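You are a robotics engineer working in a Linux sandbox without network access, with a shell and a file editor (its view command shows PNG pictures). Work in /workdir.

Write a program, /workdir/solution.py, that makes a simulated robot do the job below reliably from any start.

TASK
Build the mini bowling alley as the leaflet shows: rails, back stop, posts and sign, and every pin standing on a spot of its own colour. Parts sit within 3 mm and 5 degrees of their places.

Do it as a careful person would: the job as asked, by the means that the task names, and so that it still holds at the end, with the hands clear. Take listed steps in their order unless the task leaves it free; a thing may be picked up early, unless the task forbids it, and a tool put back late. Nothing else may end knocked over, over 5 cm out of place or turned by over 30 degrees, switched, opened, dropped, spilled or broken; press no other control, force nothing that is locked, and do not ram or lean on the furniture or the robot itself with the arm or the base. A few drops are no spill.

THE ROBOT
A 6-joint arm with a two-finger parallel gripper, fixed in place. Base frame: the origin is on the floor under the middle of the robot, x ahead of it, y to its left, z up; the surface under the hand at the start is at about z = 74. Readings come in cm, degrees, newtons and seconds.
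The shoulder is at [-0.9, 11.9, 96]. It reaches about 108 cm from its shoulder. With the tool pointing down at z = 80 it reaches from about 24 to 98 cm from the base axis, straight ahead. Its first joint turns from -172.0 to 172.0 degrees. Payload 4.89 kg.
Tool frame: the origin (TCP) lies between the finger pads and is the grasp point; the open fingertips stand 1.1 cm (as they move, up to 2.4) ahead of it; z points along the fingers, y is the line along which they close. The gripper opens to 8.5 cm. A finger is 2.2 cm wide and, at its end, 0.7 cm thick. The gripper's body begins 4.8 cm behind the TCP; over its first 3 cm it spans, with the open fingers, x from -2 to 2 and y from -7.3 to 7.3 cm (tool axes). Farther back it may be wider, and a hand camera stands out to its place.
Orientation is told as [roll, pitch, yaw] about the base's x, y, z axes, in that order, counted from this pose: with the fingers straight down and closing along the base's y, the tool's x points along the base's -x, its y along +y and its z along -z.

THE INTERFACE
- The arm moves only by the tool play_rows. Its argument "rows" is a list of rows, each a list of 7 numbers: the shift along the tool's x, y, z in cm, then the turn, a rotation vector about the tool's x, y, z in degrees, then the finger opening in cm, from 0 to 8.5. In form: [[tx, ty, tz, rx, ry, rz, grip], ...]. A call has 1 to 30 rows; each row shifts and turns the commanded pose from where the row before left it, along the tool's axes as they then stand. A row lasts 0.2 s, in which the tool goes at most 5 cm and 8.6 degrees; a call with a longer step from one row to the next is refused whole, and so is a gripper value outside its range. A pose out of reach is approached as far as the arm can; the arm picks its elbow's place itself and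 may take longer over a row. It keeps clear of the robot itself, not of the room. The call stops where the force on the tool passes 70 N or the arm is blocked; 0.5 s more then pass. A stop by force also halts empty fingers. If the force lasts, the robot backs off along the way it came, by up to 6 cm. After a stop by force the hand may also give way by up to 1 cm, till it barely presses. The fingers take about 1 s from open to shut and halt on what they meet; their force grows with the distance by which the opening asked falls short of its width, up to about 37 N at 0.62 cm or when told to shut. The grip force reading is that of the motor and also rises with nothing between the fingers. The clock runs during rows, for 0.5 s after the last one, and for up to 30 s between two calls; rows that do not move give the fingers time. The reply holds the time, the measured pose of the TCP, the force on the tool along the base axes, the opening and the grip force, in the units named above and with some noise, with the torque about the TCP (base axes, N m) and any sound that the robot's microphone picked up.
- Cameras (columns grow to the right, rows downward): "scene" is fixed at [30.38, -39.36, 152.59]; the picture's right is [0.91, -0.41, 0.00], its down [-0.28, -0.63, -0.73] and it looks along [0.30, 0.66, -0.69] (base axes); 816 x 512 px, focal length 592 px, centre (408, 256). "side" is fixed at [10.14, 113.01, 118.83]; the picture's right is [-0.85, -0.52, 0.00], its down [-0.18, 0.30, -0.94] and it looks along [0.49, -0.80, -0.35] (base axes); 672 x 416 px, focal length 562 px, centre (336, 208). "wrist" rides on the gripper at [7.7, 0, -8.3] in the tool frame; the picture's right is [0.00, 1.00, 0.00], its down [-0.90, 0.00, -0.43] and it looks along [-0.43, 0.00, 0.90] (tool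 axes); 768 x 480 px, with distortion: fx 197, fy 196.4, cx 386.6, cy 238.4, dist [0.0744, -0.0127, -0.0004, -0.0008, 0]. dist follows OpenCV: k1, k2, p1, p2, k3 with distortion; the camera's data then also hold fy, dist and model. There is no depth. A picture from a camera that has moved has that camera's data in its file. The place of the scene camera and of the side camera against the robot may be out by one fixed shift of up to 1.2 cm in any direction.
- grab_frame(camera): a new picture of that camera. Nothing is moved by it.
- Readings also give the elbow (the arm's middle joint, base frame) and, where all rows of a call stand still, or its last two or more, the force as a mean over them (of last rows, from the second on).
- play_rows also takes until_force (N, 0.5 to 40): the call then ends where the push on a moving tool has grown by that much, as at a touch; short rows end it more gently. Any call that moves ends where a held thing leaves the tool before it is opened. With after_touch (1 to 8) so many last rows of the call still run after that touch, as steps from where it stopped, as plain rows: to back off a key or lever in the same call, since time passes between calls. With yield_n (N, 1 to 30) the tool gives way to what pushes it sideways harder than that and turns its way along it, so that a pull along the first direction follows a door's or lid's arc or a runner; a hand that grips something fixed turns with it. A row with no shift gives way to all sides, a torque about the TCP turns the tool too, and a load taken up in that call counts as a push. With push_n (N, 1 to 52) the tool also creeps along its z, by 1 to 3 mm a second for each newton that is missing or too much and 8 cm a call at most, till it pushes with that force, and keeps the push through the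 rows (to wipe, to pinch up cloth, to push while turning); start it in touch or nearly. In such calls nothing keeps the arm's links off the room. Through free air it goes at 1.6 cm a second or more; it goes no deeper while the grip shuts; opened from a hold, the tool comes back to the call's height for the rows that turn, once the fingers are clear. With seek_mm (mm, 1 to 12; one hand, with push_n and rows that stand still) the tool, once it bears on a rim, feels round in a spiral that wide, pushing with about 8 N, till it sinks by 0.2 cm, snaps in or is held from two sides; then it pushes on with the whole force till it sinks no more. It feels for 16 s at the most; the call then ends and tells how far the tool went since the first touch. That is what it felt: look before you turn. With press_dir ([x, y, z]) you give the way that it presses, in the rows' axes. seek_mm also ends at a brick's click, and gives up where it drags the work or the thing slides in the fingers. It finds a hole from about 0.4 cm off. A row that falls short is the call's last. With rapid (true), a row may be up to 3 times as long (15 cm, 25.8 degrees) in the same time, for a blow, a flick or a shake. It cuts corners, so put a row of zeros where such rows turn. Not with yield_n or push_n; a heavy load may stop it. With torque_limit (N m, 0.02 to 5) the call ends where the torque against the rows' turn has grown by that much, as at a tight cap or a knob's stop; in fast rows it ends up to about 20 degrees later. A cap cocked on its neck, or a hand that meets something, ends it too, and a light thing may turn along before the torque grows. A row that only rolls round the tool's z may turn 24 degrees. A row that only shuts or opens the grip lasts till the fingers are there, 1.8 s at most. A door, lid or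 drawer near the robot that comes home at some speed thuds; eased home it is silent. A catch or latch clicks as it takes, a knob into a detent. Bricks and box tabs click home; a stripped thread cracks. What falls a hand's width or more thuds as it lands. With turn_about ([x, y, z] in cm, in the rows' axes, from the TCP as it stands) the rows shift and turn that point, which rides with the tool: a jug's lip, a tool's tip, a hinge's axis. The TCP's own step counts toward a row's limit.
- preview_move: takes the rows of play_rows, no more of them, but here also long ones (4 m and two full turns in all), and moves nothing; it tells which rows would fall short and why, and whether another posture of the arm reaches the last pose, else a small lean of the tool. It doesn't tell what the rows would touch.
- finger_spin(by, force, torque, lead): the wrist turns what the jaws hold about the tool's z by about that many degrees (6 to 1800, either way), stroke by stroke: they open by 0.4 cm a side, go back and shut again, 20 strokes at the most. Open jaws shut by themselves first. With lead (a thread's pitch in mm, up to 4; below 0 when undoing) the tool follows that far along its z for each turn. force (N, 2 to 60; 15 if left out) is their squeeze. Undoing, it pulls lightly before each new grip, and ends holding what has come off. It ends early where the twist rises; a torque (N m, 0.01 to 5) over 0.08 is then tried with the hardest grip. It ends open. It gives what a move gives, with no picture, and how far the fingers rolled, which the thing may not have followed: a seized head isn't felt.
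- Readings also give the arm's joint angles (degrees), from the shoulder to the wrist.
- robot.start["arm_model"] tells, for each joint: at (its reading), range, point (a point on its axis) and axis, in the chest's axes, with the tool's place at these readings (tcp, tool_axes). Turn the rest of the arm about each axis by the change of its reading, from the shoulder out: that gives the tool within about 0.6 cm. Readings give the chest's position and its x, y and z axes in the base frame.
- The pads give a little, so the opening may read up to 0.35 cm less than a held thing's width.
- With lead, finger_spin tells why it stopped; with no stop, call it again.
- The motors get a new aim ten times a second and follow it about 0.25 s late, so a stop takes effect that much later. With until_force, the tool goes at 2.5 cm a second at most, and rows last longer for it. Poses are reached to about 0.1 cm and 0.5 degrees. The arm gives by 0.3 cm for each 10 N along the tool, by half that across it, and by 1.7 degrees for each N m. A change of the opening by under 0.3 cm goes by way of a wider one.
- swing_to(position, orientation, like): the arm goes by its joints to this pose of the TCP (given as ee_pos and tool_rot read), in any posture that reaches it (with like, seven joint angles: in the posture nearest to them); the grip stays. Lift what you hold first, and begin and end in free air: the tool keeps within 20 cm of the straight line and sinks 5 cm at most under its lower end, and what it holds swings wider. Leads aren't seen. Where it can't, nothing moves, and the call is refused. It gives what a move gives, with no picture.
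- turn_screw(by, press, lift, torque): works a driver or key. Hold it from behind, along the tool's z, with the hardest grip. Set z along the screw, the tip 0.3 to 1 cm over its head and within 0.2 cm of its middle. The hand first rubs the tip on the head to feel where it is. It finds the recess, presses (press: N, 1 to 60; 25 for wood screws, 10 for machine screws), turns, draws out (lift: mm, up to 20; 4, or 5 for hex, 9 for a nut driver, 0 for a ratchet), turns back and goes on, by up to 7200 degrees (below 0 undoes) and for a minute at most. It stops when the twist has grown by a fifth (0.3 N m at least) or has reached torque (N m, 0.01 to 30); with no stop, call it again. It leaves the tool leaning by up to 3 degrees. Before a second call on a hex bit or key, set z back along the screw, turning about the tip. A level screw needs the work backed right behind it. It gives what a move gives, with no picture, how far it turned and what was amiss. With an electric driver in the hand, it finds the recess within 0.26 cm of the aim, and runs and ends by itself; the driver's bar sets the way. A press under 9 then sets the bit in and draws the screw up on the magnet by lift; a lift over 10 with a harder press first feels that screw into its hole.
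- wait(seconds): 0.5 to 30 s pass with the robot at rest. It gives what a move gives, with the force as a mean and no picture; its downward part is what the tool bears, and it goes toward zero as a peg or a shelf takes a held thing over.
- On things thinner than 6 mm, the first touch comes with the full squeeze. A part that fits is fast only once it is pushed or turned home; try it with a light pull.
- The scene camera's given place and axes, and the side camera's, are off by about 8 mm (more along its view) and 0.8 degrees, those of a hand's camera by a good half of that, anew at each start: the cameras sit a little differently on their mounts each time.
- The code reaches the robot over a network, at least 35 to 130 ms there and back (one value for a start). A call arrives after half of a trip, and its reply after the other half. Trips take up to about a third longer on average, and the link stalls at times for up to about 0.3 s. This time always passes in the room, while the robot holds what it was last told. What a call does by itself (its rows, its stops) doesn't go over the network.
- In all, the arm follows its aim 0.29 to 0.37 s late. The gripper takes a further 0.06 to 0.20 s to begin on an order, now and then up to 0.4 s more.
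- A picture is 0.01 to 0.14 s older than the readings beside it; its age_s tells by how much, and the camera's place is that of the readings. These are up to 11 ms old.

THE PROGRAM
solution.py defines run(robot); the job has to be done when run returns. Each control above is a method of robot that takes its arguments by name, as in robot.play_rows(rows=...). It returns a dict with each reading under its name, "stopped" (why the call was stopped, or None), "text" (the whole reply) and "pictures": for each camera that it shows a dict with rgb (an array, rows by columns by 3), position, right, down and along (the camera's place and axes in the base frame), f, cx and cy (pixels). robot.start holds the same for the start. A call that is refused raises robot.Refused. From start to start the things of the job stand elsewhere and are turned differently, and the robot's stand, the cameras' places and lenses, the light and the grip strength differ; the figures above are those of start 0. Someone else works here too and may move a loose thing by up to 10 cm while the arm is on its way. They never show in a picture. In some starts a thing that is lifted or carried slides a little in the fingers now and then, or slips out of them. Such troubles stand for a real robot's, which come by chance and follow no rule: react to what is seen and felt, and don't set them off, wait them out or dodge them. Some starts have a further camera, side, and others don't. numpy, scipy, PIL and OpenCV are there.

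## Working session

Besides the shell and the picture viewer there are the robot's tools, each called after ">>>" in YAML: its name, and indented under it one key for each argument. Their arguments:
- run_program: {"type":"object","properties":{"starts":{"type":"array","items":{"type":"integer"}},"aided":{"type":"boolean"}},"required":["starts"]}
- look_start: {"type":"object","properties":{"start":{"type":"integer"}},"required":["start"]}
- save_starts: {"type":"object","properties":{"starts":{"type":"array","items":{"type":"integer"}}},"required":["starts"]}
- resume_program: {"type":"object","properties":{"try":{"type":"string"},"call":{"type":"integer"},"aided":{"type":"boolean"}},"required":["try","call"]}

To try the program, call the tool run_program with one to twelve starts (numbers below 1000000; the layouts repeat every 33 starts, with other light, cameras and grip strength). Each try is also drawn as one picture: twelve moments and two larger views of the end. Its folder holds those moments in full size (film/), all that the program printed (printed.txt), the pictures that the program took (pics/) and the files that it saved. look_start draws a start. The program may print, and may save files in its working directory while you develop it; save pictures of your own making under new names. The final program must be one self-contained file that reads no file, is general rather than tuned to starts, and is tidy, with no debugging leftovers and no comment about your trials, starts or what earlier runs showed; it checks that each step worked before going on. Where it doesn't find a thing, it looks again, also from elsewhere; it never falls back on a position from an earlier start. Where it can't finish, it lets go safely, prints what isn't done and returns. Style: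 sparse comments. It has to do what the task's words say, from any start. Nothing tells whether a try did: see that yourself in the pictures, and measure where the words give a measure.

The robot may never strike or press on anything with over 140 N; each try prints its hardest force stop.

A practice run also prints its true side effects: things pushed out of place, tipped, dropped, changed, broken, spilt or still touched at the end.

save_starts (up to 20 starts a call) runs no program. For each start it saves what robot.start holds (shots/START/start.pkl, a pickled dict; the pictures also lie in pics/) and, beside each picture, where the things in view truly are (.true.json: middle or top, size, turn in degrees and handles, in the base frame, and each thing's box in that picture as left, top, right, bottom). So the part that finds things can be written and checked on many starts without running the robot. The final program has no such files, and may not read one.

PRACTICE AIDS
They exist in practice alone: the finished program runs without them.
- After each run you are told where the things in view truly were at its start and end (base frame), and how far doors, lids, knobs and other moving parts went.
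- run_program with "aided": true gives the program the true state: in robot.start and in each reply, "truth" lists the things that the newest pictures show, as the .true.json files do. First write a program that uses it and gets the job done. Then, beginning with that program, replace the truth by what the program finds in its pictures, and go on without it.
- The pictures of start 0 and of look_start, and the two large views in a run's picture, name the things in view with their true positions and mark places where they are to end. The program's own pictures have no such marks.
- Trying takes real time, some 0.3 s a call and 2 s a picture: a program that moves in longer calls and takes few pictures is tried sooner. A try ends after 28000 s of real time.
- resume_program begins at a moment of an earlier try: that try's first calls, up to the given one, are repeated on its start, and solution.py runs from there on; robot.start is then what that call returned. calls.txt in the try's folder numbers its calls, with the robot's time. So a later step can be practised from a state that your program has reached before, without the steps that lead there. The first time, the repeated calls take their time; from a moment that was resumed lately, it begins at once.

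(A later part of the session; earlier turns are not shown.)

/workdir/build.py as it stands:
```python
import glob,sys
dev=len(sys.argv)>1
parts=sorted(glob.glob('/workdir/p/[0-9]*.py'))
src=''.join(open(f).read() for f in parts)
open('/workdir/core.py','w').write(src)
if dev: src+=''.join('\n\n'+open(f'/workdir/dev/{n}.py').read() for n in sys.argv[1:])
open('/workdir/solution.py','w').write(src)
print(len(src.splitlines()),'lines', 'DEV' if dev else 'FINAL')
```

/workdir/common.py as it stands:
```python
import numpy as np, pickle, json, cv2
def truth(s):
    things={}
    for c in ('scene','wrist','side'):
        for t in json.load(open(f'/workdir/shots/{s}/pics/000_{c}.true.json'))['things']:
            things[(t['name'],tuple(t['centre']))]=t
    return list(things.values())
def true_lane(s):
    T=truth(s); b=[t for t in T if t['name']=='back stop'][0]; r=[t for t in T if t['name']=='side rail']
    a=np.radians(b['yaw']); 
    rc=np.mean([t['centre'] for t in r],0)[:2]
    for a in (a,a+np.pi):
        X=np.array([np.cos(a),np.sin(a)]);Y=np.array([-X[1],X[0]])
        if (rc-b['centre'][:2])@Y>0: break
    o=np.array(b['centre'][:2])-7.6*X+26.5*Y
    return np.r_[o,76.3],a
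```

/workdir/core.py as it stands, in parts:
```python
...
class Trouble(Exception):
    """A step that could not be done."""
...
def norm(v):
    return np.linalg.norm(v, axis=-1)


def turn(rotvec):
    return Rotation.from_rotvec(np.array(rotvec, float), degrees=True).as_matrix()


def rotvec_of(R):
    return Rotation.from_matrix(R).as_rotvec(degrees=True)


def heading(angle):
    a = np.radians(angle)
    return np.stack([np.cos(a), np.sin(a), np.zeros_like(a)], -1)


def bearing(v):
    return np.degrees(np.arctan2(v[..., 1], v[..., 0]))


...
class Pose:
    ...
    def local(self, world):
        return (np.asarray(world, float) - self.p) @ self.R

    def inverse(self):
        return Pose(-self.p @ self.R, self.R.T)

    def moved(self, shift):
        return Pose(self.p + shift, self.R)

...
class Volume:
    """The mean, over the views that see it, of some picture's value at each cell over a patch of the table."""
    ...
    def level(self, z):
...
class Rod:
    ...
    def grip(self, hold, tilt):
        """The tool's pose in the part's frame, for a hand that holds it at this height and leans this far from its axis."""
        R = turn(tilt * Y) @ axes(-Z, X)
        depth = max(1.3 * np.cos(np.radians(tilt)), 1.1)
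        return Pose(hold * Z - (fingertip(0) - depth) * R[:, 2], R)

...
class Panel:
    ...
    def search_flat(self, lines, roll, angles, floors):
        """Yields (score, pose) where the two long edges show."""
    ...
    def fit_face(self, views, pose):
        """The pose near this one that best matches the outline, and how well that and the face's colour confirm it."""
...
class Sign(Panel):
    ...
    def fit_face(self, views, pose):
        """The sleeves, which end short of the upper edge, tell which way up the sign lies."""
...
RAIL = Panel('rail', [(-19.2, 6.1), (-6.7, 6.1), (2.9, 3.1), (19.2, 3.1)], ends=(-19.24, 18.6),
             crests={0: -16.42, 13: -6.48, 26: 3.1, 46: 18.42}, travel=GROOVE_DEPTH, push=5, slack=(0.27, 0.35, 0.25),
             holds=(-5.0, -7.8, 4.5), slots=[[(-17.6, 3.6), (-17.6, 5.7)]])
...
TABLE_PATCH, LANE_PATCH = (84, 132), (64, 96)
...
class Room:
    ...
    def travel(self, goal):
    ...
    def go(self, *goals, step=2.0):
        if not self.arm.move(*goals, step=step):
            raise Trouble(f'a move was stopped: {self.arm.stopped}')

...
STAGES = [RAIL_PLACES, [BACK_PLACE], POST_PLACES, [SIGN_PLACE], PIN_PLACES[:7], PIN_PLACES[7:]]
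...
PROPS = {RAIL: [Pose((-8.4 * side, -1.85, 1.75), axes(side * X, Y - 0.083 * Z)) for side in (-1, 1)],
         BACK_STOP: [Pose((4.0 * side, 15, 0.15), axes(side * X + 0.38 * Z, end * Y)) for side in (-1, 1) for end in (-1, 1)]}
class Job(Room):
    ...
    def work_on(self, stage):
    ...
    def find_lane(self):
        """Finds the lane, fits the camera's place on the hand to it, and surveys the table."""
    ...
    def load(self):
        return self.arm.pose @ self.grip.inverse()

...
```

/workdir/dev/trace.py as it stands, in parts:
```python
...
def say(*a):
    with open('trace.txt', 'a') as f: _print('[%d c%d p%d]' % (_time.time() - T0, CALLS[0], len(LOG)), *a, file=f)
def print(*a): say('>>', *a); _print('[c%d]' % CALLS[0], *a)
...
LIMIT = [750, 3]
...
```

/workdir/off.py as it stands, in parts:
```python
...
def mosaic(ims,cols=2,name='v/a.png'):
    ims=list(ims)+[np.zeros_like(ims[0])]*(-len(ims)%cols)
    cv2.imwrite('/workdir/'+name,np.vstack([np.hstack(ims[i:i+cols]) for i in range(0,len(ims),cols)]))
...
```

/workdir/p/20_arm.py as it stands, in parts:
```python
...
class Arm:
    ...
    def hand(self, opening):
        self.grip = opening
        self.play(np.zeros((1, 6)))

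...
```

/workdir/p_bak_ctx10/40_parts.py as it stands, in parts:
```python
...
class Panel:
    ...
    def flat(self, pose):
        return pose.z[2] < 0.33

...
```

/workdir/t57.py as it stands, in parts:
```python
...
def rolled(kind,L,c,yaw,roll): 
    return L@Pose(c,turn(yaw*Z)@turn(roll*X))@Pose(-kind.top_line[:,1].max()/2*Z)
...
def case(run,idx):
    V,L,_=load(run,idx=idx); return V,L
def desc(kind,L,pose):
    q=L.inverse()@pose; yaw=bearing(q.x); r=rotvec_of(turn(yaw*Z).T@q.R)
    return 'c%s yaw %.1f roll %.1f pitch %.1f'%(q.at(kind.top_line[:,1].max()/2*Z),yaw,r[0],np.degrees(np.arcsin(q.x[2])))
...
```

```bash
cd /workdir && cat dev/trace.py dev/panels.py dev/log.py; cat lg.sh
```

```text
import functools as _ft, traceback as _tb
T0 = _time.time(); CALLS = [0]; NOW = [0]; TRUTH = [None]; JOB = []
_print = print
def say(*a):
    with open('trace.txt', 'a') as f: _print('[%d c%d p%d]' % (_time.time() - T0, CALLS[0], len(LOG)), *a, file=f)
def print(*a): say('>>', *a); _print('[c%d]' % CALLS[0], *a)
def verdict(j, robot):
    T = {}
    for cam in ('scene', 'wrist'):
        for t in robot.grab_frame(camera=cam).get('truth') or []: T[t['name'], tuple(t['centre'])] = t
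    if not T: return
    out = []
    for p in [p for st in STAGES for p in st]:
        key = {'post': 'post', 'rail': 'rail', 'back stop': 'back', 'sign': 'sign'}.get(p.kind.name, p.kind.name.split()[0])
        mid = p.pose.at({'post': 6.7, 'rail': 3.0, 'back': 4.1, 'sign': 2.75}.get(key, 4.2) * Z)
        c = [(norm(j.lane.local(t['centre']) - mid), t['tilt']) for t in T.values() if key in t['name']]
        out.append('%s%.2f%s' % (key[0], min(c)[0], '/%d' % min(c)[1] if min(c)[1] > 1 else '') if c else key[0] + '?')
    print('errors', ' '.join(out))
class Abort(BaseException): pass
LIMIT = [750, 3]
class _Count:
    def __init__(s, r): s.r = r; s.start = r.start; s.Refused = r.Refused
    def __getattr__(s, n):
        f = getattr(s.r, n)
        def g(**k):
            if CALLS[0] > LIMIT[0]: raise Abort('call limit')
            CALLS[0] += 1; rep = f(**k); TRUTH[0] = rep.get('truth') or TRUTH[0]; return rep
        return g
def true_of(kind, pose):
    if not TRUTH[0]: return ''
    mid = pose.at(kind.length / 2 * Z) if isinstance(kind, Rod) else pose.at(kind.top_line[:, 1].max() / 2 * Z)
    key = {'post': 'post', 'rail': 'rail', 'back stop': 'back', 'sign': 'sign'}.get(kind.name, kind.name.split()[0])
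    c = [t for t in TRUTH[0] if key in t['name']]
    if not c: return 'not in truth'
    t = min(c, key=lambda t: norm(mid - t['centre']))
    yaw = '' if isinstance(kind, Rod) else ' dyaw %.1f' % ((bearing(pose.x) - t['yaw'] + 90) % 180 - 90)
    return 'e%s t%.1f/%s%s' % ((mid - t['centre']) @ JOB[0].lane.R, angle_between(pose.z, Z), t['tilt'], yaw)
def _wrap(cls, name, after=None, before=None):
    f = getattr(cls, name)
    @_ft.wraps(f)
    def g(self, *a, **k):
        old = TAG[0]; TAG[0] = name
        pre = before(self, *a, **k) if before else None
        try: r = f(self, *a, **k)
        finally: TAG[0] = old
        if after: after(self, r, pre, *a, **k)
        return r
    setattr(cls, name, g)
def _loc(j, p): return j.lane.local(p)
def _gr(j): return j.grip
def _note(**k): LOG[-1].update(k)
def _P(p): return (p.p, p.R)
def _load(j, r, g0):
    d = g0 @ j.grip.inverse()
    _note(kind=j.held.kind.name, pose=_P(j.arm.pose @ g0.inverse()), pivot=g0.at(PAD), first=j.first_sight[0].index, first_pose=_P(j.first_sight[1]))
    say('load', j.held.kind.name, 'None' if g0 is j.grip else 'd %s %s' % (d.p, rotvec_of(d.R)), 'at', _loc(j, r.p), true_of(j.held.kind, r))
_wrap(Job, 'look_at_load', _load, _gr)
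_wrap(Job, 'look_at_panel', lambda j, r, pre, t: say('panel', t.kind.name, r, _loc(j, t.pose.p), 'yaw %.1f' % (bearing(t.pose.x) - bearing(j.lane.x)), true_of(t.kind, t.pose)))
_locate = Panel.locate
def _ploc(k, views, pose): LOG[views[-1].index].update(kind=k.name, pose=_P(pose), views=[v.index for v in views]); return _locate(k, views, pose)
Panel.locate = _ploc
_wrap(Job, 'take', None, lambda j, t, way, back, gauge, lift, **k: (_note(kind=t.kind.name, pose=_P(t.pose)) if isinstance(t.kind, Rod) else 0, say("take", t.kind.name, _loc(j, t.pose.p), 'tilt %.0f/%.0f' % (angle_between(way[-1].z, -t.pose.z), angle_between(way[-1].z, -Z)), 's %.1f' % t.pose.local(way[-1].p)[0], 'open %.1f' % j.arm.grip, true_of(t.kind, t.pose))))
_wrap(Job, 'lower', lambda j, r, pre, *a, **k: say('lower short %.2f' % r, 'F', j.arm.force @ j.lane.R, (j.arm.stopped or '')[:12]))
_wrap(Arm, 'feel_for_gap', lambda a, r, p0, *x: say('seek', (a.pose.p - p0.p) @ JOB[0].lane.R, a.stopped), lambda a, *x: a.pose)
_wrap(Job, 'take_stock', lambda j, r, pre, v, **k: say('stock', ' '.join(t.kind.name[:2] + ('' if t.upright else 'L') + ('*' if t.place else '') for t in j.things)))
_wrap(Job, 'look_at_pins', lambda j, r, pre, v: say('pins', ' '.join('%s%s%s(%.2f,%.2f)' % (t.kind.name[0], '' if t.upright else 'L', '*' if t.place else '', *(_loc(j, t.pose.p) - (t.place.pose.p if t.place else 0))[:2]) for t in j.things if t.kind in PINS.values())))
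_wrap(Room, 'follow_lane', lambda j, r, l0, v: l0 is not j.lane and say('lane moved', l0.local(j.lane.p), '%.2f' % (bearing(j.lane.x) - bearing(l0.x))), lambda j, v: j.lane)
_wrap(Job, 'look_at_post', lambda j, r, pre, t: say('post', true_of(t.kind, t.pose)))
_wrap(Job, 'sweep'); _wrap(Job, 'take_rod'); _wrap(Job, 'set_pin'); _wrap(Job, 'find_lane', lambda j, r, pre: say('lane', j.lane.p, '%.2f' % bearing(j.lane.x)))
def _lg(j):
    say('let_go'); LIMIT[1] -= 1
    if LIMIT[1] < 0: raise Abort('troubles')
_wrap(Job, 'let_go', None, _lg)
def _panel_pre(j, t): return t.pose

_init = Job.__init__
def _ji(self, robot): _init(self, robot); JOB.append(self)
Job.__init__ = _ji
_run = run
def run(robot):
    try: _run(_Count(robot))
    except Abort as a: print('ABORT', a)
    except Exception: print(_tb.format_exc())
    finally:
        j = JOB[0]
        if j.lane: verdict(j, robot); dump(lane=_P(j.lane), mount=_P(j.arm.mount))
        say('end')
def _build(self):
    self.find_lane()
    for stage in STAGES[:4]:
        self.work_on(stage)
Job.build = _build
LIMIT[:] = 330, 1
import pickle as _pickle, time as _time
np.set_printoptions(suppress=True, precision=2, linewidth=220)
LOG = []
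_picture = Arm.picture
def _logged_picture(self):
    grab = self.robot.grab_frame
    box = {}
    class Proxy:
        def grab_frame(s, camera):
            box['rep'] = grab(camera=camera); return box['rep']
    robot, self.robot = self.robot, Proxy()
    try: view = _picture(self)
    finally: self.robot = robot
    pic = dict(box['rep']['pictures']['wrist']); pic['rgb'] = cv2.imencode('.png', pic['rgb'])[1]
    LOG.append(dict(pic=pic, tool=(self.pose.p, self.pose.R), opening=self.opening, mount=(self.mount.p, self.mount.R), truth=box['rep'].get('truth'), tag=TAG[0]))
    view.index = len(LOG) - 1
    return view
TAG = ['']
Arm.picture = _logged_picture
def dump(**extra): _pickle.dump(dict(views=LOG, **extra), open('log.pkl', 'wb'))
#!/bin/bash
sed 's/array//g; s/stopped in row 5: it sank.*/sank/; s/stopped in r$/S/; s/  */ /g; s/\[ /[/g; s/ \]/]/g' runs/$1/trace.txt | cut -c1-${W:-125} | sed -n "${2:-1,999}p"
```

```bash
cd /workdir && cat > dev/flat.py <<'EOF'
# lays the first rail and the back stop flat on purpose; only the first two stages are run
import random as _rnd
_DONE = set()
_take1 = Job.take
def _take_flat(j, thing, way, back, gauge, lift, **k):
    _take1(j, thing, way, back, gauge, lift, **k)
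    r = _rnd.Random(int(j.lane.p[0] * 1e4) + len(_DONE))
    n = len([t for t in j.things if t.place and t.kind is thing.kind])
    if thing.kind in PROPS and thing.kind not in _DONE and (thing.kind is not RAIL or n == int(j.lane.p[0] * 1e4) % 2):
        _DONE.add(thing.kind)
        at, yaw = ((r.uniform(0, 4), 2.5, 0.8), 90 + r.uniform(-5, 5)) if thing.kind is RAIL else ((r.uniform(-12, -6), -30, 0.3), r.uniform(-12, 12))
        pose = j.lane @ Pose(at, turn(yaw * Z) @ turn(r.choice([-1, 1]) * 28 * X))
        if pose.x @ j.load.x < 0: pose = pose @ Pose(R=turn(180 * Z))
        j.travel((pose @ j.grip).moved(6 * Z)); j.go(pose @ j.grip)
        j.arm.hand(6); j.go(j.arm.aim @ Pose(-6 * Z)); j.arm.hand(0); say('LAID', thing.kind.name)
        raise Trouble('test')
Job.take = _take_flat
def _build(self):
    self.find_lane()
    for stage in STAGES[:2]:
        self.work_on(stage)
Job.build = _build
LIMIT[:] = 700, 7
EOF
python build.py log trace flat
```

```text
2189 lines DEV
```

>>> run_program:
  starts: [23,26,27]
  aided: true

```text
start 23: the program ran to its end; ended at 1061 s after 624 calls; force stops 0; side effects: none; picture: runs/029_start23/film.png
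truly, at the start (base frame, cm): side rail middle [55.0, -60.7, 78.2], turned -135.0 degrees; side rail middle [58.0, -63.6, 78.2], turned -135.0 degrees; back stop middle [31.5, -74.6, 79.3], turned -45.0 degrees; dowel post middle [19.4, -79.5, 81.6], turned -135.0 degrees; dowel post middle [23.7, -83.8, 81.6], turned -135.0 degrees; strike sign middle [11.6, -73.7, 77.6], turned -43.0 degrees; red bottle pin middle [63.5, -20.4, 79.1], turned 54.0 degrees; yellow bottle pin middle [77.4, -43.4, 79.1], turned -123.0 degrees; yellow bottle pin middle [74.1, -14.5, 78.2], turned 159.0 degrees; green bottle pin middle [68.0, -16.7, 79.1], turned 142.0 degrees; green bottle pin middle [89.5, -49.6, 78.2], turned -63.0 degrees; green bottle pin middle [57.4, -26.7, 79.1], turned -6.0 degrees; blue bottle pin middle [66.5, -29.6, 79.1], turned 118.0 degrees; blue bottle pin middle [73.2, -21.3, 79.1], turned -161.0 degrees; blue bottle pin middle [86.8, -42.5, 78.2], turned 78.0 degrees; blue bottle pin middle [88.4, -20.6, 78.2], turned 141.0 degrees
truly, at the end (base frame, cm): side rail middle [52.3, -56.8, 78.4], turned -135.0 degrees; side rail middle [38.5, -43.0, 78.4], turned -135.0 degrees; back stop middle [20.3, -63.1, 75.3], turned -47.0 degrees; dowel post middle [19.5, -79.6, 81.6], turned -135.0 degrees; dowel post middle [23.7, -83.8, 81.6], turned -135.0 degrees; strike sign middle [11.6, -73.7, 77.6], turned -43.0 degrees; red bottle pin middle [63.5, -20.4, 79.1], turned 54.0 degrees; yellow bottle pin middle [77.4, -43.4, 79.1], turned -123.0 degrees; yellow bottle pin middle [74.1, -14.5, 78.2], turned 159.0 degrees; green bottle pin middle [68.0, -16.7, 79.1], turned 142.0 degrees; green bottle pin middle [89.5, -49.6, 78.2], turned -63.0 degrees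; green bottle pin middle [57.4, -26.7, 79.1], turned -6.0 degrees; blue bottle pin middle [66.5, -29.6, 79.1], turned 118.0 degrees; blue bottle pin middle [73.2, -21.3, 79.1], turned -161.0 degrees; blue bottle pin middle [86.8, -42.5, 78.2], turned 78.0 degrees; blue bottle pin middle [88.4, -20.6, 78.2], turned 141.0 degrees
[c76] rail: test
[c159] rail: it was not between the fingers
[c223] rail: it was not between the fingers
[c307] rail: a move was stopped: stopped in row 9: the held thing left the tool; the commanded pose is now the measured one
[c381] rail: not found
[c464] rail: it was not between the fingers
[c527] rail: it was not between the fingers
[c622] back stop: test
[c622] ABORT troubles
[c622] errors r0.24 r0.13 b13.63/90 p20.84 p18.58 s23.72 b43.72 b43.17 b43.09 b43.48 g34.97 g35.67 g36.91 y38.97 y36.81 r36.64

start 26: the program ran to its end; ended at 943 s after 581 calls; force stops 0; side effects: none; picture: runs/029_start26/film.png
truly, at the start (base frame, cm): side rail middle [71.8, 21.0, 78.2], turned -90.0 degrees; side rail middle [76.0, 21.0, 78.2], turned -90.0 degrees; back stop middle [65.0, -5.5, 79.3], turned 0.0 degrees; dowel post middle [60.0, -17.5, 81.6], turned -90.0 degrees; dowel post middle [66.0, -17.5, 81.6], turned -90.0 degrees; strike sign middle [52.0, -27.1, 76.7], turned 2.0 degrees; red bottle pin middle [60.1, 45.8, 79.1], turned -3.0 degrees; yellow bottle pin middle [67.6, 56.1, 79.1], turned 169.0 degrees; yellow bottle pin middle [51.1, 53.9, 79.1], turned 14.0 degrees; green bottle pin middle [46.4, 48.6, 79.1], turned -153.0 degrees; green bottle pin middle [47.7, 69.5, 78.2], turned -67.0 degrees; green bottle pin middle [66.1, 62.5, 79.1], turned 2.0 degrees; blue bottle pin middle [56.9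, 51.3, 79.1], turned 13.0 degrees; blue bottle pin middle [56.6, 60.9, 79.1], turned -90.0 degrees; blue bottle pin middle [79.2, 66.9, 78.2], turned 37.0 degrees; blue bottle pin middle [48.2, 62.9, 79.1], turned -26.0 degrees
truly, at the end (base frame, cm): side rail middle [47.3, 21.9, 78.4], turned -90.0 degrees; side rail middle [66.9, 21.6, 78.4], turned -90.0 degrees; back stop middle [45.0, -13.0, 75.0], turned 3.0 degrees; dowel post middle [60.0, -17.5, 81.6], turned -90.0 degrees; dowel post middle [66.0, -17.5, 81.6], turned -90.0 degrees; strike sign middle [52.0, -27.1, 76.7], turned 2.0 degrees; red bottle pin middle [60.1, 45.8, 79.1], turned -3.0 degrees; yellow bottle pin middle [67.6, 56.1, 79.1], turned 169.0 degrees; yellow bottle pin middle [51.1, 53.9, 79.1], turned 14.0 degrees; green bottle pin middle [46.4, 48.6, 79.1], turned -153.0 degrees; green bottle pin middle [47.7, 69.5, 78.2], turned -67.0 degrees; green bottle pin middle [66.1, 62.5, 79.1], turned 2.0 degrees; blue bottle pin middle [56.9, 51.3, 79.1], turned 13.0 degrees; blue bottle pin middle [56.6, 60.9, 79.1], turned -90.0 degrees; blue bottle pin middle [79.2, 66.9, 78.2], turned 37.0 degrees; blue bottle pin middle [48.2, 62.9, 79.1], turned -26.0 degrees
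[c173] back stop: test
[c231] back stop: no room for the hand
[c289] back stop: no room for the hand
[c347] back stop: no room for the hand
[c405] back stop: no room for the hand
[c463] back stop: no room for the hand
[c521] back stop: no room for the hand
[c579] back stop: no room for the hand
[c579] ABORT troubles
[c579] errors r0.13 r0.10 b21.69/90 p21.14 p18.63 s30.90 b43.68 b43.25 b43.29 b43.79 g37.09 g38.12 g39.64 y38.18 y38.90 r26.21

start 27: the program ran to its end; ended at 962 s after 596 calls; force stops 0; side effects: none; picture: runs/029_start27/film.png
truly, at the start (base frame, cm): side rail middle [71.8, 21.0, 78.2], turned -90.0 degrees; side rail middle [76.0, 21.0, 78.2], turned -90.0 degrees; back stop middle [65.0, -5.5, 79.3], turned 0.0 degrees; dowel post middle [60.0, -17.5, 81.6], turned -90.0 degrees; dowel post middle [66.0, -17.5, 81.6], turned -90.0 degrees; strike sign middle [66.5, -11.5, 77.6], turned 0.0 degrees; red bottle pin middle [55.6, 58.4, 79.1], turned 76.0 degrees; yellow bottle pin middle [70.4, 68.5, 78.2], turned 33.0 degrees; yellow bottle pin middle [43.8, 70.5, 75.5], turned 0.0 degrees; green bottle pin middle [63.4, 56.5, 79.1], turned -145.0 degrees; green bottle pin middle [53.8, 48.8, 79.1], turned -3.0 degrees; green bottle pin middle [46.6, 48.0, 79.1], turned 108.0 degrees; blue bottle pin middle [49.4, 55.5, 79.1], turned 80.0 degrees; blue bottle pin middle [56.1, 69.7, 75.5], turned 176.0 degrees; blue bottle pin middle [68.5, 48.0, 79.1], turned 66.0 degrees; blue bottle pin middle [81.4, 59.8, 78.3], turned -131.0 degrees
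truly, at the end (base frame, cm): side rail middle [64.4, 19.2, 78.0], turned -86.0 degrees; side rail middle [47.6, 21.9, 78.4], turned -90.0 degrees; back stop middle [65.0, -5.5, 79.3], turned 0.0 degrees; dowel post middle [60.0, -17.5, 81.6], turned -90.0 degrees; dowel post middle [66.0, -17.5, 81.6], turned -90.0 degrees; strike sign middle [66.5, -11.5, 77.6], turned 0.0 degrees; red bottle pin middle [55.6, 58.4, 79.1], turned 76.0 degrees; yellow bottle pin middle [70.4, 68.5, 78.2], turned 33.0 degrees; yellow bottle pin middle [43.8, 70.5, 75.5], turned 0.0 degrees; green bottle pin middle [63.4, 56.5, 79.1], turned -145.0 degrees; green bottle pin middle [53.8, 48.8, 79.1], turned -4.0 degrees; green bottle pin middle [46.6, 48.0, 79.1], turned 108.0 degrees; blue bottle pin middle [49.4, 55.5, 79.1], turned 80.0 degrees; blue bottle pin middle [56.1, 69.7, 75.5], turned 176.0 degrees; blue bottle pin middle [68.5, 48.0, 79.1], turned 66.0 degrees; blue bottle pin middle [81.4, 59.8, 78.3], turned -131.0 degrees
[c75] rail: test
[c145] rail: it does not show where it was
[c219] rail: not found
[c302] rail: it was not between the fingers
[c365] rail: it was not between the fingers
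[c448] rail: it was not between the fingers
[c511] rail: it was not between the fingers
[c594] rail: it was not between the fingers
[c594] ABORT troubles
[c594] errors r0.20 r3.78/90 b12.40 p20.87 p18.60 s18.91 b43.74 b42.10 b40.90 b40.17 g36.58 g37.01 g37.71 y54.83 y53.75 r38.68
```

```bash
cd /workdir && W=150 ./lg.sh 029_start23 | grep -v '^\S* \S* \S* let_go'; echo; W=150 ./lg.sh 029_start26 | tail -22 | head -12; echo;  W=150 ./lg.sh 029_start27| grep -v '^\S* \S* \S* let_go'
```

```text
[148 c61 p30] stock bl bl bl bl gr gr gr ye ye re ra ra ba si po po
[148 c61 p30] lane [44.79 -50.5 76.3] -44.92
[172 c65 p32] panel rail True [14.52 0.01 -1.16] yaw 90.0 e[0.09 0.02 -0.] t0.0/0 dyaw 0.1
[172 c65 p32] take rail [14.52 0.01 -1.16] tilt 0/0 s -5.0 open 2.0 e[0.09 0.02 -0.] t0.0/0 dyaw 0.1
[201 c76 p33] LAID rail
[201 c76 p33] >> rail: test
[339 c126 p57] stock bl bl bl bl gr gr gr ye ye re raL ra ba si po po
[365 c134 p61] panel rail True [1.46 2.56 0.21] yaw 88.5 e[0.02 0.16 0.11] t90.0/90 dyaw -0.4
[366 c134 p61] take rail [1.46 2.56 0.21] tilt 90/0 s 4.5 open 4.3 e[0.02 0.16 0.11] t90.0/90 dyaw -0.4
[381 c144 p62] lower short -0.17 F [0.21 0.64 0.9] S
[396 c154 p66] panel rail True [8.34 -1.9 1.87] yaw 90.1 e[-0.09 0.08 0.06] t90.3/90 dyaw 0.1
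[397 c154 p66] take rail [8.34 -1.9 1.87] tilt 0/48 s -7.8 open 2.3 e[0.69 0.26 2.1] t48.5/90 dyaw 0.1
[405 c159 p66] >> rail: it was not between the fingers
[526 c209 p90] stock bl bl bl bl gr gr gr ye ye re ra raL ba si po po
[554 c217 p94] panel rail True [10.54 -1.6 1.88] yaw 95.9 e[0.01 0.07 0.06] t90.4/90 dyaw -0.0
[555 c217 p94] take rail [10.54 -1.6 1.88] tilt 0/49 s -7.8 open 2.3 e[0.75 0.32 2.1] t48.6/90 dyaw -0.0
[564 c223 p94] >> rail: it was not between the fingers
[688 c273 p118] stock bl bl bl bl gr gr gr ye ye re ra raL ba si po po
[713 c281 p122] panel rail True [12.67 -1.41 0.2] yaw 99.3 e[-0.03 0.02 0.13] t89.4/90 dyaw 0.3
[714 c281 p122] take rail [12.67 -1.41 0.2] tilt 90/1 s 4.5 open 4.3 e[-0.03 0.02 0.13] t89.4/90 dyaw 0.3
[732 c291 p123] lower short -0.18 F [0.14 0.57 -0.5] S
[749 c301 p127] panel rail True [8.41 -1.87 1.88] yaw 90.0 e[-0.02 0.11 0.15] t90.6/90 dyaw 0.1
[750 c301 p127] take rail [8.41 -1.87 1.88] tilt 0/49 s -5.0 open 2.3 e[0.74 0.29 2.2] t48.8/90 dyaw 0.1
[763 c307 p128] >> rail: a move was stopped: stopped in row 9: the held thing left the tool; the commanded pose is now the measured one
[1027 c357 p152] stock bl bl bl bl gr gr gr ye ye re ra ba si po po
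[1054 c362 p154] panel rail True [18.72 0. -1.21] yaw 90.0 e[0.12 -0.04 -0.05] t0.1/0 dyaw 0.1
[1054 c362 p154] take rail [18.72 0. -1.21] tilt 0/0 s -5.0 open 2.0 e[0.12 -0.04 -0.05] t0.1/0 dyaw 0.1
[1076 c370 p156] load rail d [-0. 0. -0.01] [0. 0. -0.] at [-9.75 0.73 2.93] e[0. 0.01 -0.11] t0.1/0 dyaw 0.0
[1084 c373 p156] lower short 0.26 F [0.28 0.42 -0.8] S
[1086 c374 p157] load rail d [-0.04 -0. -0.06] [-0. 0.52 -0.] at [-9.74 0.69 -0.72] e[-0.06 -0.07 -0.16] t0.7/1 dyaw 0.0
[1098 c381 p159] panel rail True [-9.72 0.83 -0.93] yaw 90.1 e[0.1 0.01 0.03] t0.4/0 dyaw 0.1
[1098 c381 p159] >> rail: not found
[1239 c431 p183] stock bl bl bl bl gr gr gr ye ye re ra* raL ba si po po
[1270 c439 p187] lane moved [-0.02 0.02 0.] 0.38
[1270 c439 p187] panel rail True [4.89 0.88 0.23] yaw 93.5 e[-0.03 0.02 0.11] t90.4/90 dyaw -0.1
[1271 c439 p187] take rail [4.89 0.88 0.2] tilt 90/0 s 4.5 open 4.3 e[-0.03 0.02 0.11] t90.0/90 dyaw -0.1
[1291 c449 p188] lower short -0.21 F [1.07 1.19 0.9] S
[1310 c459 p192] panel rail True [8.3 -1.98 1.86] yaw 90.1 e[0. 0.05 0.04] t90.3/90 dyaw 0.6
[1311 c459 p192] take rail [8.3 -1.98 1.86] tilt 0/39 s -5.0 open 2.7 e[1.16 0.27 2.44] t38.6/90 dyaw 0.6
[1320 c464 p192] >> rail: it was not between the fingers
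[1387 c514 p216] lane moved [0.04 -0.03 0.] -0.42
[1437 c514 p216] stock bl bl bl bl gr gr gr ye ye re ra* raL ba si po po
[1467 c522 p220] panel rail True [10.18 -1.56 1.87] yaw 95.5 e[-0.06 0.12 0.07] t90.0/90 dyaw -0.5
[1469 c522 p220] take rail [10.18 -1.56 1.87] tilt 0/48 s -5.0 open 2.3 e[0.7 0.37 2.1] t48.2/90 dyaw -0.5
[1476 c527 p220] >> rail: it was not between the fingers
[1593 c577 p244] stock bl bl bl bl gr gr gr ye ye re ra* raL ba si po po
[1627 c585 p248] panel rail True [11.29 -1.56 0.27] yaw 100.7 e[0.05 -0. 0.03] t61.5/59 dyaw -0.2
[1628 c585 p248] take rail [11.29 -1.56 0.27] tilt 0/47 s -7.8 open 1.9 e[0.52 0.06 0.68] t46.5/59 dyaw -0.2
[1657 c593 p249] lower short 2.15 F [0.64 -0.35 0.8] S
[1666 c597 p251] load rail d [-0.02 -0. -0.05] [0. 0.23 0.] at [9.74 0.67 2.95] e[-0.01 -0.17 0.] t0.3/1 dyaw 0.1
[1674 c600 p251] lower short -0.06 F [-0.21 0.5 0.2] S
[1676 c601 p252] load rail d [0.02 -0. 0.05] [-0. -0.23 0.] at [9.81 0.74 -0.88] e[0.04 -0.14 0.08] t0.5/0 dyaw 0.0
[1691 c608 p254] panel rail True [9.89 0.85 -0.97] yaw 90.1 e[0.13 -0.01 -0.02] t0.1/0 dyaw 0.1
[1699 c612 p256] lane moved [-0.09 -0.03 0.] 0.20
[1699 c612 p256] panel back stop True [7.63 -26.54 -1.09] yaw -0.0 e[0.01 -0.11 0.01] t0.0/0 dyaw 0.2
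[1699 c612 p256] take back stop [7.63 -26.54 -1.09] tilt 0/0 s -0.0 open 2.0 e[0.01 -0.11 0.01] t0.0/0 dyaw 0.2
[1722 c622 p257] LAID back stop
[1722 c622 p257] >> back stop: test
[1722 c622 p257] >> ABORT troubles
[1725 c622 p257] >> errors r0.24 r0.13 b13.63/90 p20.84 p18.58 s23.72 b43.72 b43.17 b43.09 b43.48 g34.97 g35.67 g36.91 y38.97 y36.81 r36.64
[1725 c622 p257] end

[824 c347 p158] panel back stop True [-12.08 -30.06 -1.23] yaw 3.9 e[0.04 -0.08 0.16] t89.6/90 dyaw 0.5
[824 c347 p158] >> back stop: no room for the hand
[824 c347 p158] let_go
[944 c397 p182] stock bl bl bl bl gr gr gr ye ye re ra* ra* baL si po po
[987 c405 p186] panel back stop True [-12.06 -30.04 -1.25] yaw 3.9 e[0.06 -0.06 0.19] t89.0/90 dyaw 0.5
[987 c405 p186] >> back stop: no room for the hand
[987 c405 p186] let_go
[1095 c455 p210] stock bl bl bl bl gr gr gr ye ye re ra* ra* baL si po po
[1140 c463 p214] panel back stop True [-12.05 -30.05 -1.24] yaw 3.8 e[0.08 -0.07 0.11] t90.2/90 dyaw 0.5
[1141 c463 p214] >> back stop: no room for the hand
[1141 c463 p214] let_go
[1254 c513 p238] stock bl bl bl bl gr gr gr ye ye re ra* ra* baL si po po

[149 c61 p30] stock bl bl bl blL gr gr gr ye yeL re ra ra ba si po po
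[149 c61 p30] lane [57.4 20.98 76.32] -0.00
[172 c65 p32] panel rail True [14.55 0.05 -1.1] yaw 90.0 e[0.15 0.02 0.07] t0.1/0 dyaw -0.0
[173 c65 p32] take rail [14.55 0.05 -1.1] tilt 0/0 s -5.0 open 2.0 e[0.15 0.02 0.07] t0.1/0 dyaw -0.0
[195 c75 p33] LAID rail
[195 c75 p33] >> rail: test
[421 c125 p57] stock bl bl bl blL gr gr gr ye yeL re ra ra si po po
[501 c145 p67] panel rail False [12.8 -26.55 0.08] yaw 0.0 e[-5.8 -26.58 1.25] t0.0/0 dyaw -90.0
[501 c145 p67] >> rail: it does not show where it was
[717 c195 p91] stock bl bl bl blL gr gr gr ye yeL re ra ba si po po
[747 c201 p94] panel rail True [18.74 0.01 -1.25] yaw 89.9 e[0.14 -0.02 -0.08] t0.1/0 dyaw -0.1
[747 c201 p94] take rail [18.74 0.01 -1.25] tilt 0/0 s -5.0 open 2.0 e[0.14 -0.02 -0.08] t0.1/0 dyaw -0.1
[761 c208 p96] load rail d [-0. 0. 0.] [0. 0. 0.] at [-9.97 0.51 2.9] e[0.04 -0. -0.13] t0.2/0 dyaw 0.1
[768 c211 p96] lower short -0.17 F [-0.3 0.2 1.1] S
[770 c212 p97] load rail d [-0.02 -0. -0.04] [-0. 0.22 0.] at [-9.85 0.85 -1.12] e[0.03 0.05 -0.15] t0.5/0 dyaw -0.0
[785 c219 p99] panel rail True [-9.72 0.92 -0.83] yaw 89.9 e[0.08 0.01 0.14] t0.2/0 dyaw -0.1
[785 c219 p99] >> rail: not found
[909 c269 p123] stock bl bl bl blL gr gr gr ye yeL re ra* raL ba si po po
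[938 c277 p127] panel rail True [4.2 2.61 0.36] yaw 86.4 e[-0.04 0.08 0.21] t91.2/90 dyaw 0.4
[940 c277 p127] take rail [4.2 2.61 0.29] tilt 90/0 s 4.5 open 4.3 e[-0.04 0.08 0.21] t90.0/90 dyaw 0.4
[968 c287 p128] lower short -0.11 F [0.2 -0.1 0.7] S
[986 c297 p132] panel rail True [8.36 -1.77 1.92] yaw 90.2 e[0.01 0.09 0.18] t91.1/90 dyaw 0.2
[987 c297 p132] take rail [8.36 -1.77 1.92] tilt 0/39 s -7.8 open 2.7 e[1.13 0.3 2.59] t39.3/90 dyaw 0.2
[996 c302 p132] >> rail: it was not between the fingers
[1122 c352 p156] stock bl bl bl blL gr gr gr ye yeL re ra* raL ba si po po
[1153 c360 p160] panel rail True [9.91 -1.46 1.89] yaw 94.3 e[-0.03 0.09 0.21] t89.9/90 dyaw 0.3
[1154 c360 p160] take rail [9.91 -1.46 1.89] tilt 0/48 s -7.8 open 2.3 e[0.74 0.33 2.25] t48.1/90 dyaw 0.3
[1163 c365 p160] >> rail: it was not between the fingers
[1296 c415 p184] stock bl bl bl blL gr gr gr ye yeL re ra* raL ba si po po
[1327 c423 p188] panel rail True [11.59 -1.17 0.32] yaw 104.5 e[0.03 0.14 0.24] t89.9/90 dyaw 0.5
[1328 c423 p188] take rail [11.59 -1.17 0.32] tilt 90/0 s 4.5 open 4.3 e[0.03 0.14 0.24] t89.9/90 dyaw 0.5
[1350 c433 p189] lower short -0.04 F [0.2 0.6 0.1] S
[1367 c443 p193] panel rail True [8.5 -2.04 1.96] yaw 89.4 e[-0.06 -0.04 0.13] t91.0/90 dyaw -0.6
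[1368 c443 p193] take rail [8.5 -2.04 1.96] tilt 0/39 s -5.0 open 2.7 e[1.08 0.16 2.54] t39.3/90 dyaw -0.6
[1376 c448 p193] >> rail: it was not between the fingers
[1479 c498 p217] stock bl bl bl blL gr gr gr ye yeL re ra* raL ba si po po
[1506 c506 p221] panel rail True [10.36 -1.73 1.87] yaw 94.7 e[0.01 0.09 0.08] t90.2/90 dyaw -0.3
[1506 c506 p221] take rail [10.36 -1.73 1.87] tilt 0/48 s -5.0 open 2.3 e[0.77 0.34 2.11] t48.3/90 dyaw -0.3
[1513 c511 p221] >> rail: it was not between the fingers
[1623 c561 p245] stock bl bl bl blL gr gr gr ye yeL re ra* raL ba si po po
[1656 c569 p249] panel rail True [12.15 -1.52 0.23] yaw 100.4 e[0.05 0.1 0.18] t89.5/90 dyaw 0.4
[1657 c569 p249] take rail [12.15 -1.52 0.23] tilt 90/1 s 4.5 open 4.3 e[0.05 0.1 0.18] t89.5/90 dyaw 0.4
[1682 c579 p250] lower short -0.10 F [-0.8 0.4 -0.7] S
[1699 c589 p254] panel rail True [8.39 -1.97 1.95] yaw 90.0 e[-0.06 0. 0.1] t91.3/90 dyaw 0.0
[1700 c589 p254] take rail [8.39 -1.97 1.95] tilt 0/40 s -7.8 open 2.7 e[1.06 0.22 2.52] t39.6/90 dyaw 0.0
[1710 c594 p254] >> rail: it was not between the fingers
[1710 c594 p254] >> ABORT troubles
[1712 c594 p254] >> errors r0.20 r3.78/90 b12.40 p20.87 p18.60 s18.91 b43.74 b42.10 b40.90 b40.17 g36.58 g37.01 g37.71 y54.83 y53.75 r38.68
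[1712 c594 p254] end
```

```bash
cd /workdir && cat off.py | head -40; cat > t76.py <<'EOF'
from t57 import *
for run,idx,c,yaw,roll in (('029_start27',range(33,57),(7.3,2.4,0.15),86.4,90),('029_start23',range(128,152),(1.8,0.7,0.15),93.5,-90)):
    V,L=case(run,idx)
    ts=[t for v in V for t in v.truth or [] if 'rail' in t['name'] and t['tilt']>5]; t=ts[0]; print(run,L.local(t['centre']),t['yaw'],t['tilt'])
    best=max((RAIL.fit_face(V,rolled(RAIL,Pose(),t['centre'],t['yaw']+a,r)) for a in (0,180) for r in (90,-90)),key=lambda f:f[1]); print(desc(RAIL,L,best[0]),best[1])
    q=L.inverse()@best[0]; roll=90*np.sign(q.y[2])*1
    lines = Volume(V, lambda view: view.lines(L.R @ heading(90)), L, LANE_PATCH)
    angles = 90 + np.add.outer([0, 180], np.arange(-13, 13.1, 24 / RAIL.half)).ravel()
    for roll in (-90,90):
        for s,p in itertools.islice(RAIL.search_flat(lines,roll,angles,[76.0, 76.4, 76.8]),5):
            f=RAIL.fit_face(V,p); print('   ',roll,'%.2f'%s,desc(RAIL,L,p),'->',desc(RAIL,L,f[0]),'%.2f'%f[1])
EOF
python t76.py
```

```text
from core import *
from common import *
import time,glob
np.set_printoptions(suppress=True,precision=2,linewidth=220)
def mkview(e,mount):
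    pic=dict(e['pic']); pic['rgb']=cv2.imdecode(pic['rgb'],1)
    class R:
        def grab_frame(s,camera): return {'pictures':{'wrist':pic}}
    a=Arm.__new__(Arm); a.robot=R(); a.pose=Pose(*e['tool']); a.opening=e['opening']; a.mount=mount
    v=a.picture(); v.tag=e['tag']; v.truth=e['truth']; v.opening=e['opening']; return v
def load(run,tags=None,idx=None):
    d=pickle.load(open(f'/workdir/runs/{run}/log.pkl','rb')); m=Pose(*d['mount'])
    V=[]
    for i,e in enumerate(d['views']):
        if (tags is None or any(e['tag'].startswith(t) for t in tags)) and (idx is None or i in idx): V.append(mkview(e,m)); V[-1].index=i
    return V,Pose(*d['lane']),m
def bgr(v): return np.ascontiguousarray(v.rgb[...,::-1].astype(np.uint8))
S13=[2,4,8,9,13,20,25,28]
_D={}
def raw(run):
    if run not in _D: _D[run]=pickle.load(open(f'/workdir/runs/{run}/log.pkl','rb'))
    return _D[run]
def get(run,i):
    d=raw(run); e=d['views'][i]; v=mkview(e,Pose(*d['mount'])); v.index=i; v.e=e
    v.guess=Pose(*e['pose']) if 'pose' in e else None
    return v
def tagged(run,tag,kind=''):
    return [i for i,e in enumerate(raw(run)['views']) if e['tag']==tag and kind in e.get('kind','')]
def mosaic(ims,cols=2,name='v/a.png'):
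    ims=list(ims)+[np.zeros_like(ims[0])]*(-len(ims)%cols)
    cv2.imwrite('/workdir/'+name,np.vstack([np.hstack(ims[i:i+cols]) for i in range(0,len(ims),cols)]))
def dots(im,v,pts,col=(0,0,255),K=1,o=(0,0)):
    for a in v.pixel(np.reshape(pts,(-1,3))): cv2.circle(im,(int(round((a[0]-o[0]+.5)*K-.5)),int(round((a[1]-o[1]+.5)*K-.5))),1,col,-1)
    return im
def crop(v,x,y,w,h,K): return cv2.resize(bgr(v)[y:y+h,x:x+w],None,fx=K,fy=K,interpolation=cv2.INTER_CUBIC)
029_start27 [1.2  2.72 0.08] -94.0 90
c[1.13 2.78 0.27] yaw 86.4 roll -91.4 pitch -0.1 0.7625
    -90 0.42 c[ 6.55  0.83 -0.32] yaw 89.5 roll -90.0 pitch 0.0 -> c[6.47 0.42 0.26] yaw 90.0 roll -83.9 pitch -0.4 0.46
    -90 0.40 c[-6.55  1.24  0.08] yaw -89.3 roll -90.0 pitch 0.0 -> c[-6.5   0.51 -0.51] yaw -90.0 roll -98.4 pitch -0.1 0.38
    -90 0.36 c[14.65  0.31 -0.32] yaw -91.8 roll -90.0 pitch 0.0 -> c[14.27 -2.94 -0.07] yaw -90.1 roll -89.0 pitch 0.1 0.04
    -90 0.31 c[0.96 2.63 0.48] yaw 85.8 roll -90.0 pitch 0.0 -> c[1.13 2.78 0.27] yaw 86.4 roll -91.4 pitch -0.1 0.76
    -90 0.29 c[12.57 10.43  0.08] yaw 97.0 roll -90.0 pitch 0.0 -> c[12.42  9.78  0.07] yaw 99.1 roll -97.3 pitch 2.1 0.03
    90 0.44 c[-6.55  0.44 -0.32] yaw 90.8 roll 90.0 pitch 0.0 -> c[-6.47  0.12 -0.02] yaw 89.9 roll 88.9 pitch -0.1 0.51
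    90 0.39 c[14.25 -1.23  0.08] yaw 89.5 roll 90.0 pitch 0.0 -> c[14.19  4.37  0.29] yaw 90.0 roll 83.2 pitch 0.1 0.06
    90 0.34 c[8.23 2.04 0.08] yaw 83.2 roll 90.0 pitch 0.0 -> c[ 8.35  3.22 -0.17] yaw 82.3 roll 95.2 pitch -1.7 0.40
    90 0.28 c[14.55  0.03 -0.32] yaw -90.5 roll 90.0 pitch 0.0 -> c[15.11 -5.22 -1.04] yaw -87.3 roll 91.5 pitch -3.3 0.03
    90 0.27 c[-8.62 -5.58  0.08] yaw -98.0 roll 90.0 pitch 0.0 -> c[-8.47 -6.66  0.03] yaw -97.2 roll 93.9 pitch 0.6 0.47
029_start23 [1.93 0.74 0.1 ] -131.0 90
c[1.89 0.78 0.2 ] yaw 93.5 roll -90.2 pitch -0.3 0.9588235294117647
    -90 0.44 c[-6.55  1.24 -0.3 ] yaw -89.3 roll -90.0 pitch 0.0 -> c[-6.33  1.    0.17] yaw -89.9 roll -86.0 pitch 0.6 0.36
    -90 0.39 c[6.55 0.83 0.1 ] yaw 89.5 roll -90.0 pitch 0.0 -> c[ 7.12 -0.99  1.27] yaw 91.3 roll -60.9 pitch 2.5 0.48
    -90 0.34 c[14.65 -0.09 -0.3 ] yaw -91.8 roll -90.0 pitch 0.0 -> c[14.22 -2.2   0.28] yaw -90.2 roll -83.0 pitch -0.1 0.04
    -90 0.32 c[-8.62  7.96 -0.3 ] yaw 98.3 roll -90.0 pitch 0.0 -> c[-8.63  7.91 -0.6 ] yaw 98.8 roll -93.6 pitch -2.6 0.24
    -90 0.29 c[ 8.63 -5.23  0.1 ] yaw -83.0 roll -90.0 pitch 0.0 -> c[ 8.71 -6.75 -0.02] yaw -84.6 roll -99.4 pitch 0.1 0.39
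    90 0.45 c[-6.55  0.84 -0.3 ] yaw 90.8 roll 90.0 pitch 0.0 -> c[-6.45  0.82  0.17] yaw 89.6 roll 85.6 pitch 0.0 0.30
    90 0.44 c[ 6.95  1.69 -0.3 ] yaw -91.8 roll 90.0 pitch 0.0 -> c[6.83 2.89 0.2 ] yaw -90.7 roll 84.7 pitch 0.5 0.45
    90 0.30 c[-8.62 -5.58 -0.3 ] yaw -98.0 roll 90.0 pitch 0.0 -> c[-8.39 -6.58 -0.09] yaw -97.6 roll 98.3 pitch -0.1 0.41
    90 0.29 c[12.18  1.22 -0.3 ] yaw -98.0 roll 90.0 pitch 0.0 -> c[12.18  0.82 -0.07] yaw -98.4 roll 102.0 pitch -0.3 0.04
    90 0.27 c[14.55  0.76 -0.3 ] yaw -89.3 roll 90.0 pitch 0.0 -> c[15.   -4.99 -0.89] yaw -87.9 roll 96.0 pitch -3.2 0.04
```

```bash
cd /workdir && cat > t77.py <<'EOF'
from t57 import *
ims=[]
for run,idx in (('029_start27',range(33,57)),('029_start23',range(128,152))):
    V,L=case(run,idx)
    lines = Volume(V, lambda view: view.lines(L.R @ heading(90)), L, LANE_PATCH)
    ims.append(np.repeat(np.clip(lines.level(76.4)*400,0,255).astype(np.uint8)[...,None],3,-1))
    rgb=np.dstack([Volume(V, lambda view: view.rgb[...,c], L, LANE_PATCH).level(76.4) for c in (2,1,0)]); ims.append(rgb.astype(np.uint8))
mosaic([cv2.resize(i,None,fx=2.5,fy=2.5) for i in ims],2)
EOF
python t77.py
```

```text
(no output)
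```

View /workdir/v/a.png

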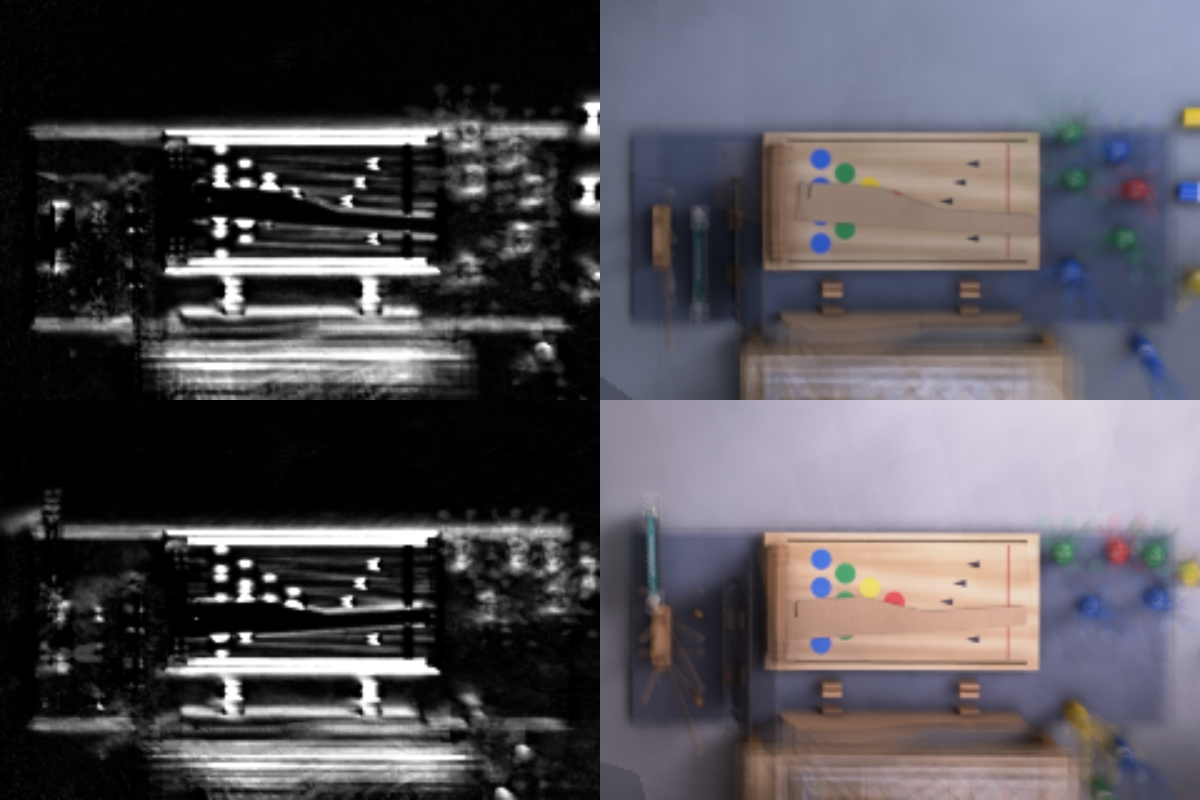

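```bash
cd /workdir && cat > t78.py <<'EOF'
from t57 import *
import core
cases=[]
for run,idx in (('029_start27',range(33,57)),('029_start23',range(128,152)),('029_start23',range(33,57)),('029_start23',range(94,118)),('029_start27',range(160,184)),('029_start27',range(132,156)),('026_start14',range(33,57))):
    V,L=case(run,idx)
    ts=[t for v in V for t in v.truth or [] if 'rail' in t['name'] and t['tilt']>75]; t=ts[0]
    best=max((RAIL.fit_face(V,rolled(RAIL,Pose(),t['centre'],t['yaw']+a,r)) for a in (0,180) for r in (90,-90)),key=lambda f:f[1])
    q=L.inverse()@best[0]; yaw=bearing(q.x); roll=rotvec_of(turn(yaw*Z).T@q.R)[0]; roll=90*np.sign(roll)
    LN=[v.lines(L.R @ heading(90)) for v in V]
    for v,l in zip(V,LN): v.l=l
    angles = 90 + np.add.outer([0, 180], np.arange(-13, 13.1, 24 / RAIL.half)).ravel()
    floors=[76.0, 76.4, 76.8] if q.p[2]<1 else np.arange(77,79,0.4)
    out=[]
    for cap in (1,0.4,0.2,0.1):
        lines = Volume(V, lambda view: np.minimum(view.l/cap,1), L, LANE_PATCH)
        r=[(s,norm(p.at(RAIL.outline)-best[0].at(RAIL.outline)).mean()) for s,p in itertools.islice(RAIL.search_flat(lines,roll,angles,floors),10)]
        k=[i for i,x in enumerate(r) if x[1]<1.5]
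        out.append('cap%.1f rank %s'%(cap,'%d(%.2f/%.2f)'%(k[0],r[k[0]][0],r[0][0]) if k else None))
    print(run,desc(RAIL,L,best[0]),'%.2f'%best[1],' | '.join(out),flush=True)
EOF
python t78.py
```

```text
029_start27 c[1.13 2.78 0.27] yaw 86.4 roll -91.4 pitch -0.1 0.76 cap1.0 rank 3(0.31/0.42) | cap0.4 rank 0(0.59/0.59) | cap0.2 rank 0(0.72/0.72) | cap0.1 rank 0(0.76/0.76)
029_start23 c[1.89 0.78 0.2 ] yaw 93.5 roll -90.2 pitch -0.3 0.96 cap1.0 rank None | cap0.4 rank 0(0.65/0.65) | cap0.2 rank 0(0.78/0.78) | cap0.1 rank 0(0.82/0.82)
029_start23 c[-1.49  2.6   0.17] yaw 88.4 roll -90.6 pitch 0.2 0.99 cap1.0 rank 0(0.47/0.47) | cap0.4 rank 0(0.80/0.80) | cap0.2 rank 0(0.90/0.90) | cap0.1 rank 0(0.93/0.93)
029_start23 c[ 9.76 -1.92  0.21] yaw 99.0 roll -89.8 pitch 0.1 0.95 cap1.0 rank 0(0.52/0.52) | cap0.4 rank 0(0.74/0.74) | cap0.2 rank 0(0.78/0.78) | cap0.1 rank 0(0.77/0.77)
029_start27 c[ 8.75 -2.02  0.18] yaw 104.3 roll -90.5 pitch -0.0 0.88 cap1.0 rank 0(0.41/0.41) | cap0.4 rank 0(0.61/0.61) | cap0.2 rank None | cap0.1 rank None
029_start27 c[ 6.88 -1.75  1.86] yaw 94.3 roll -90.8 pitch -5.0 0.93 cap1.0 rank None | cap0.4 rank None | cap0.2 rank None | cap0.1 rank None
026_start14 c[0.8  0.68 0.22] yaw 89.6 roll -91.4 pitch -0.2 0.87 cap1.0 rank 2(0.40/0.43) | cap0.4 rank 0(0.64/0.64) | cap0.2 rank 0(0.68/0.68) | cap0.1 rank 0(0.62/0.62)
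```

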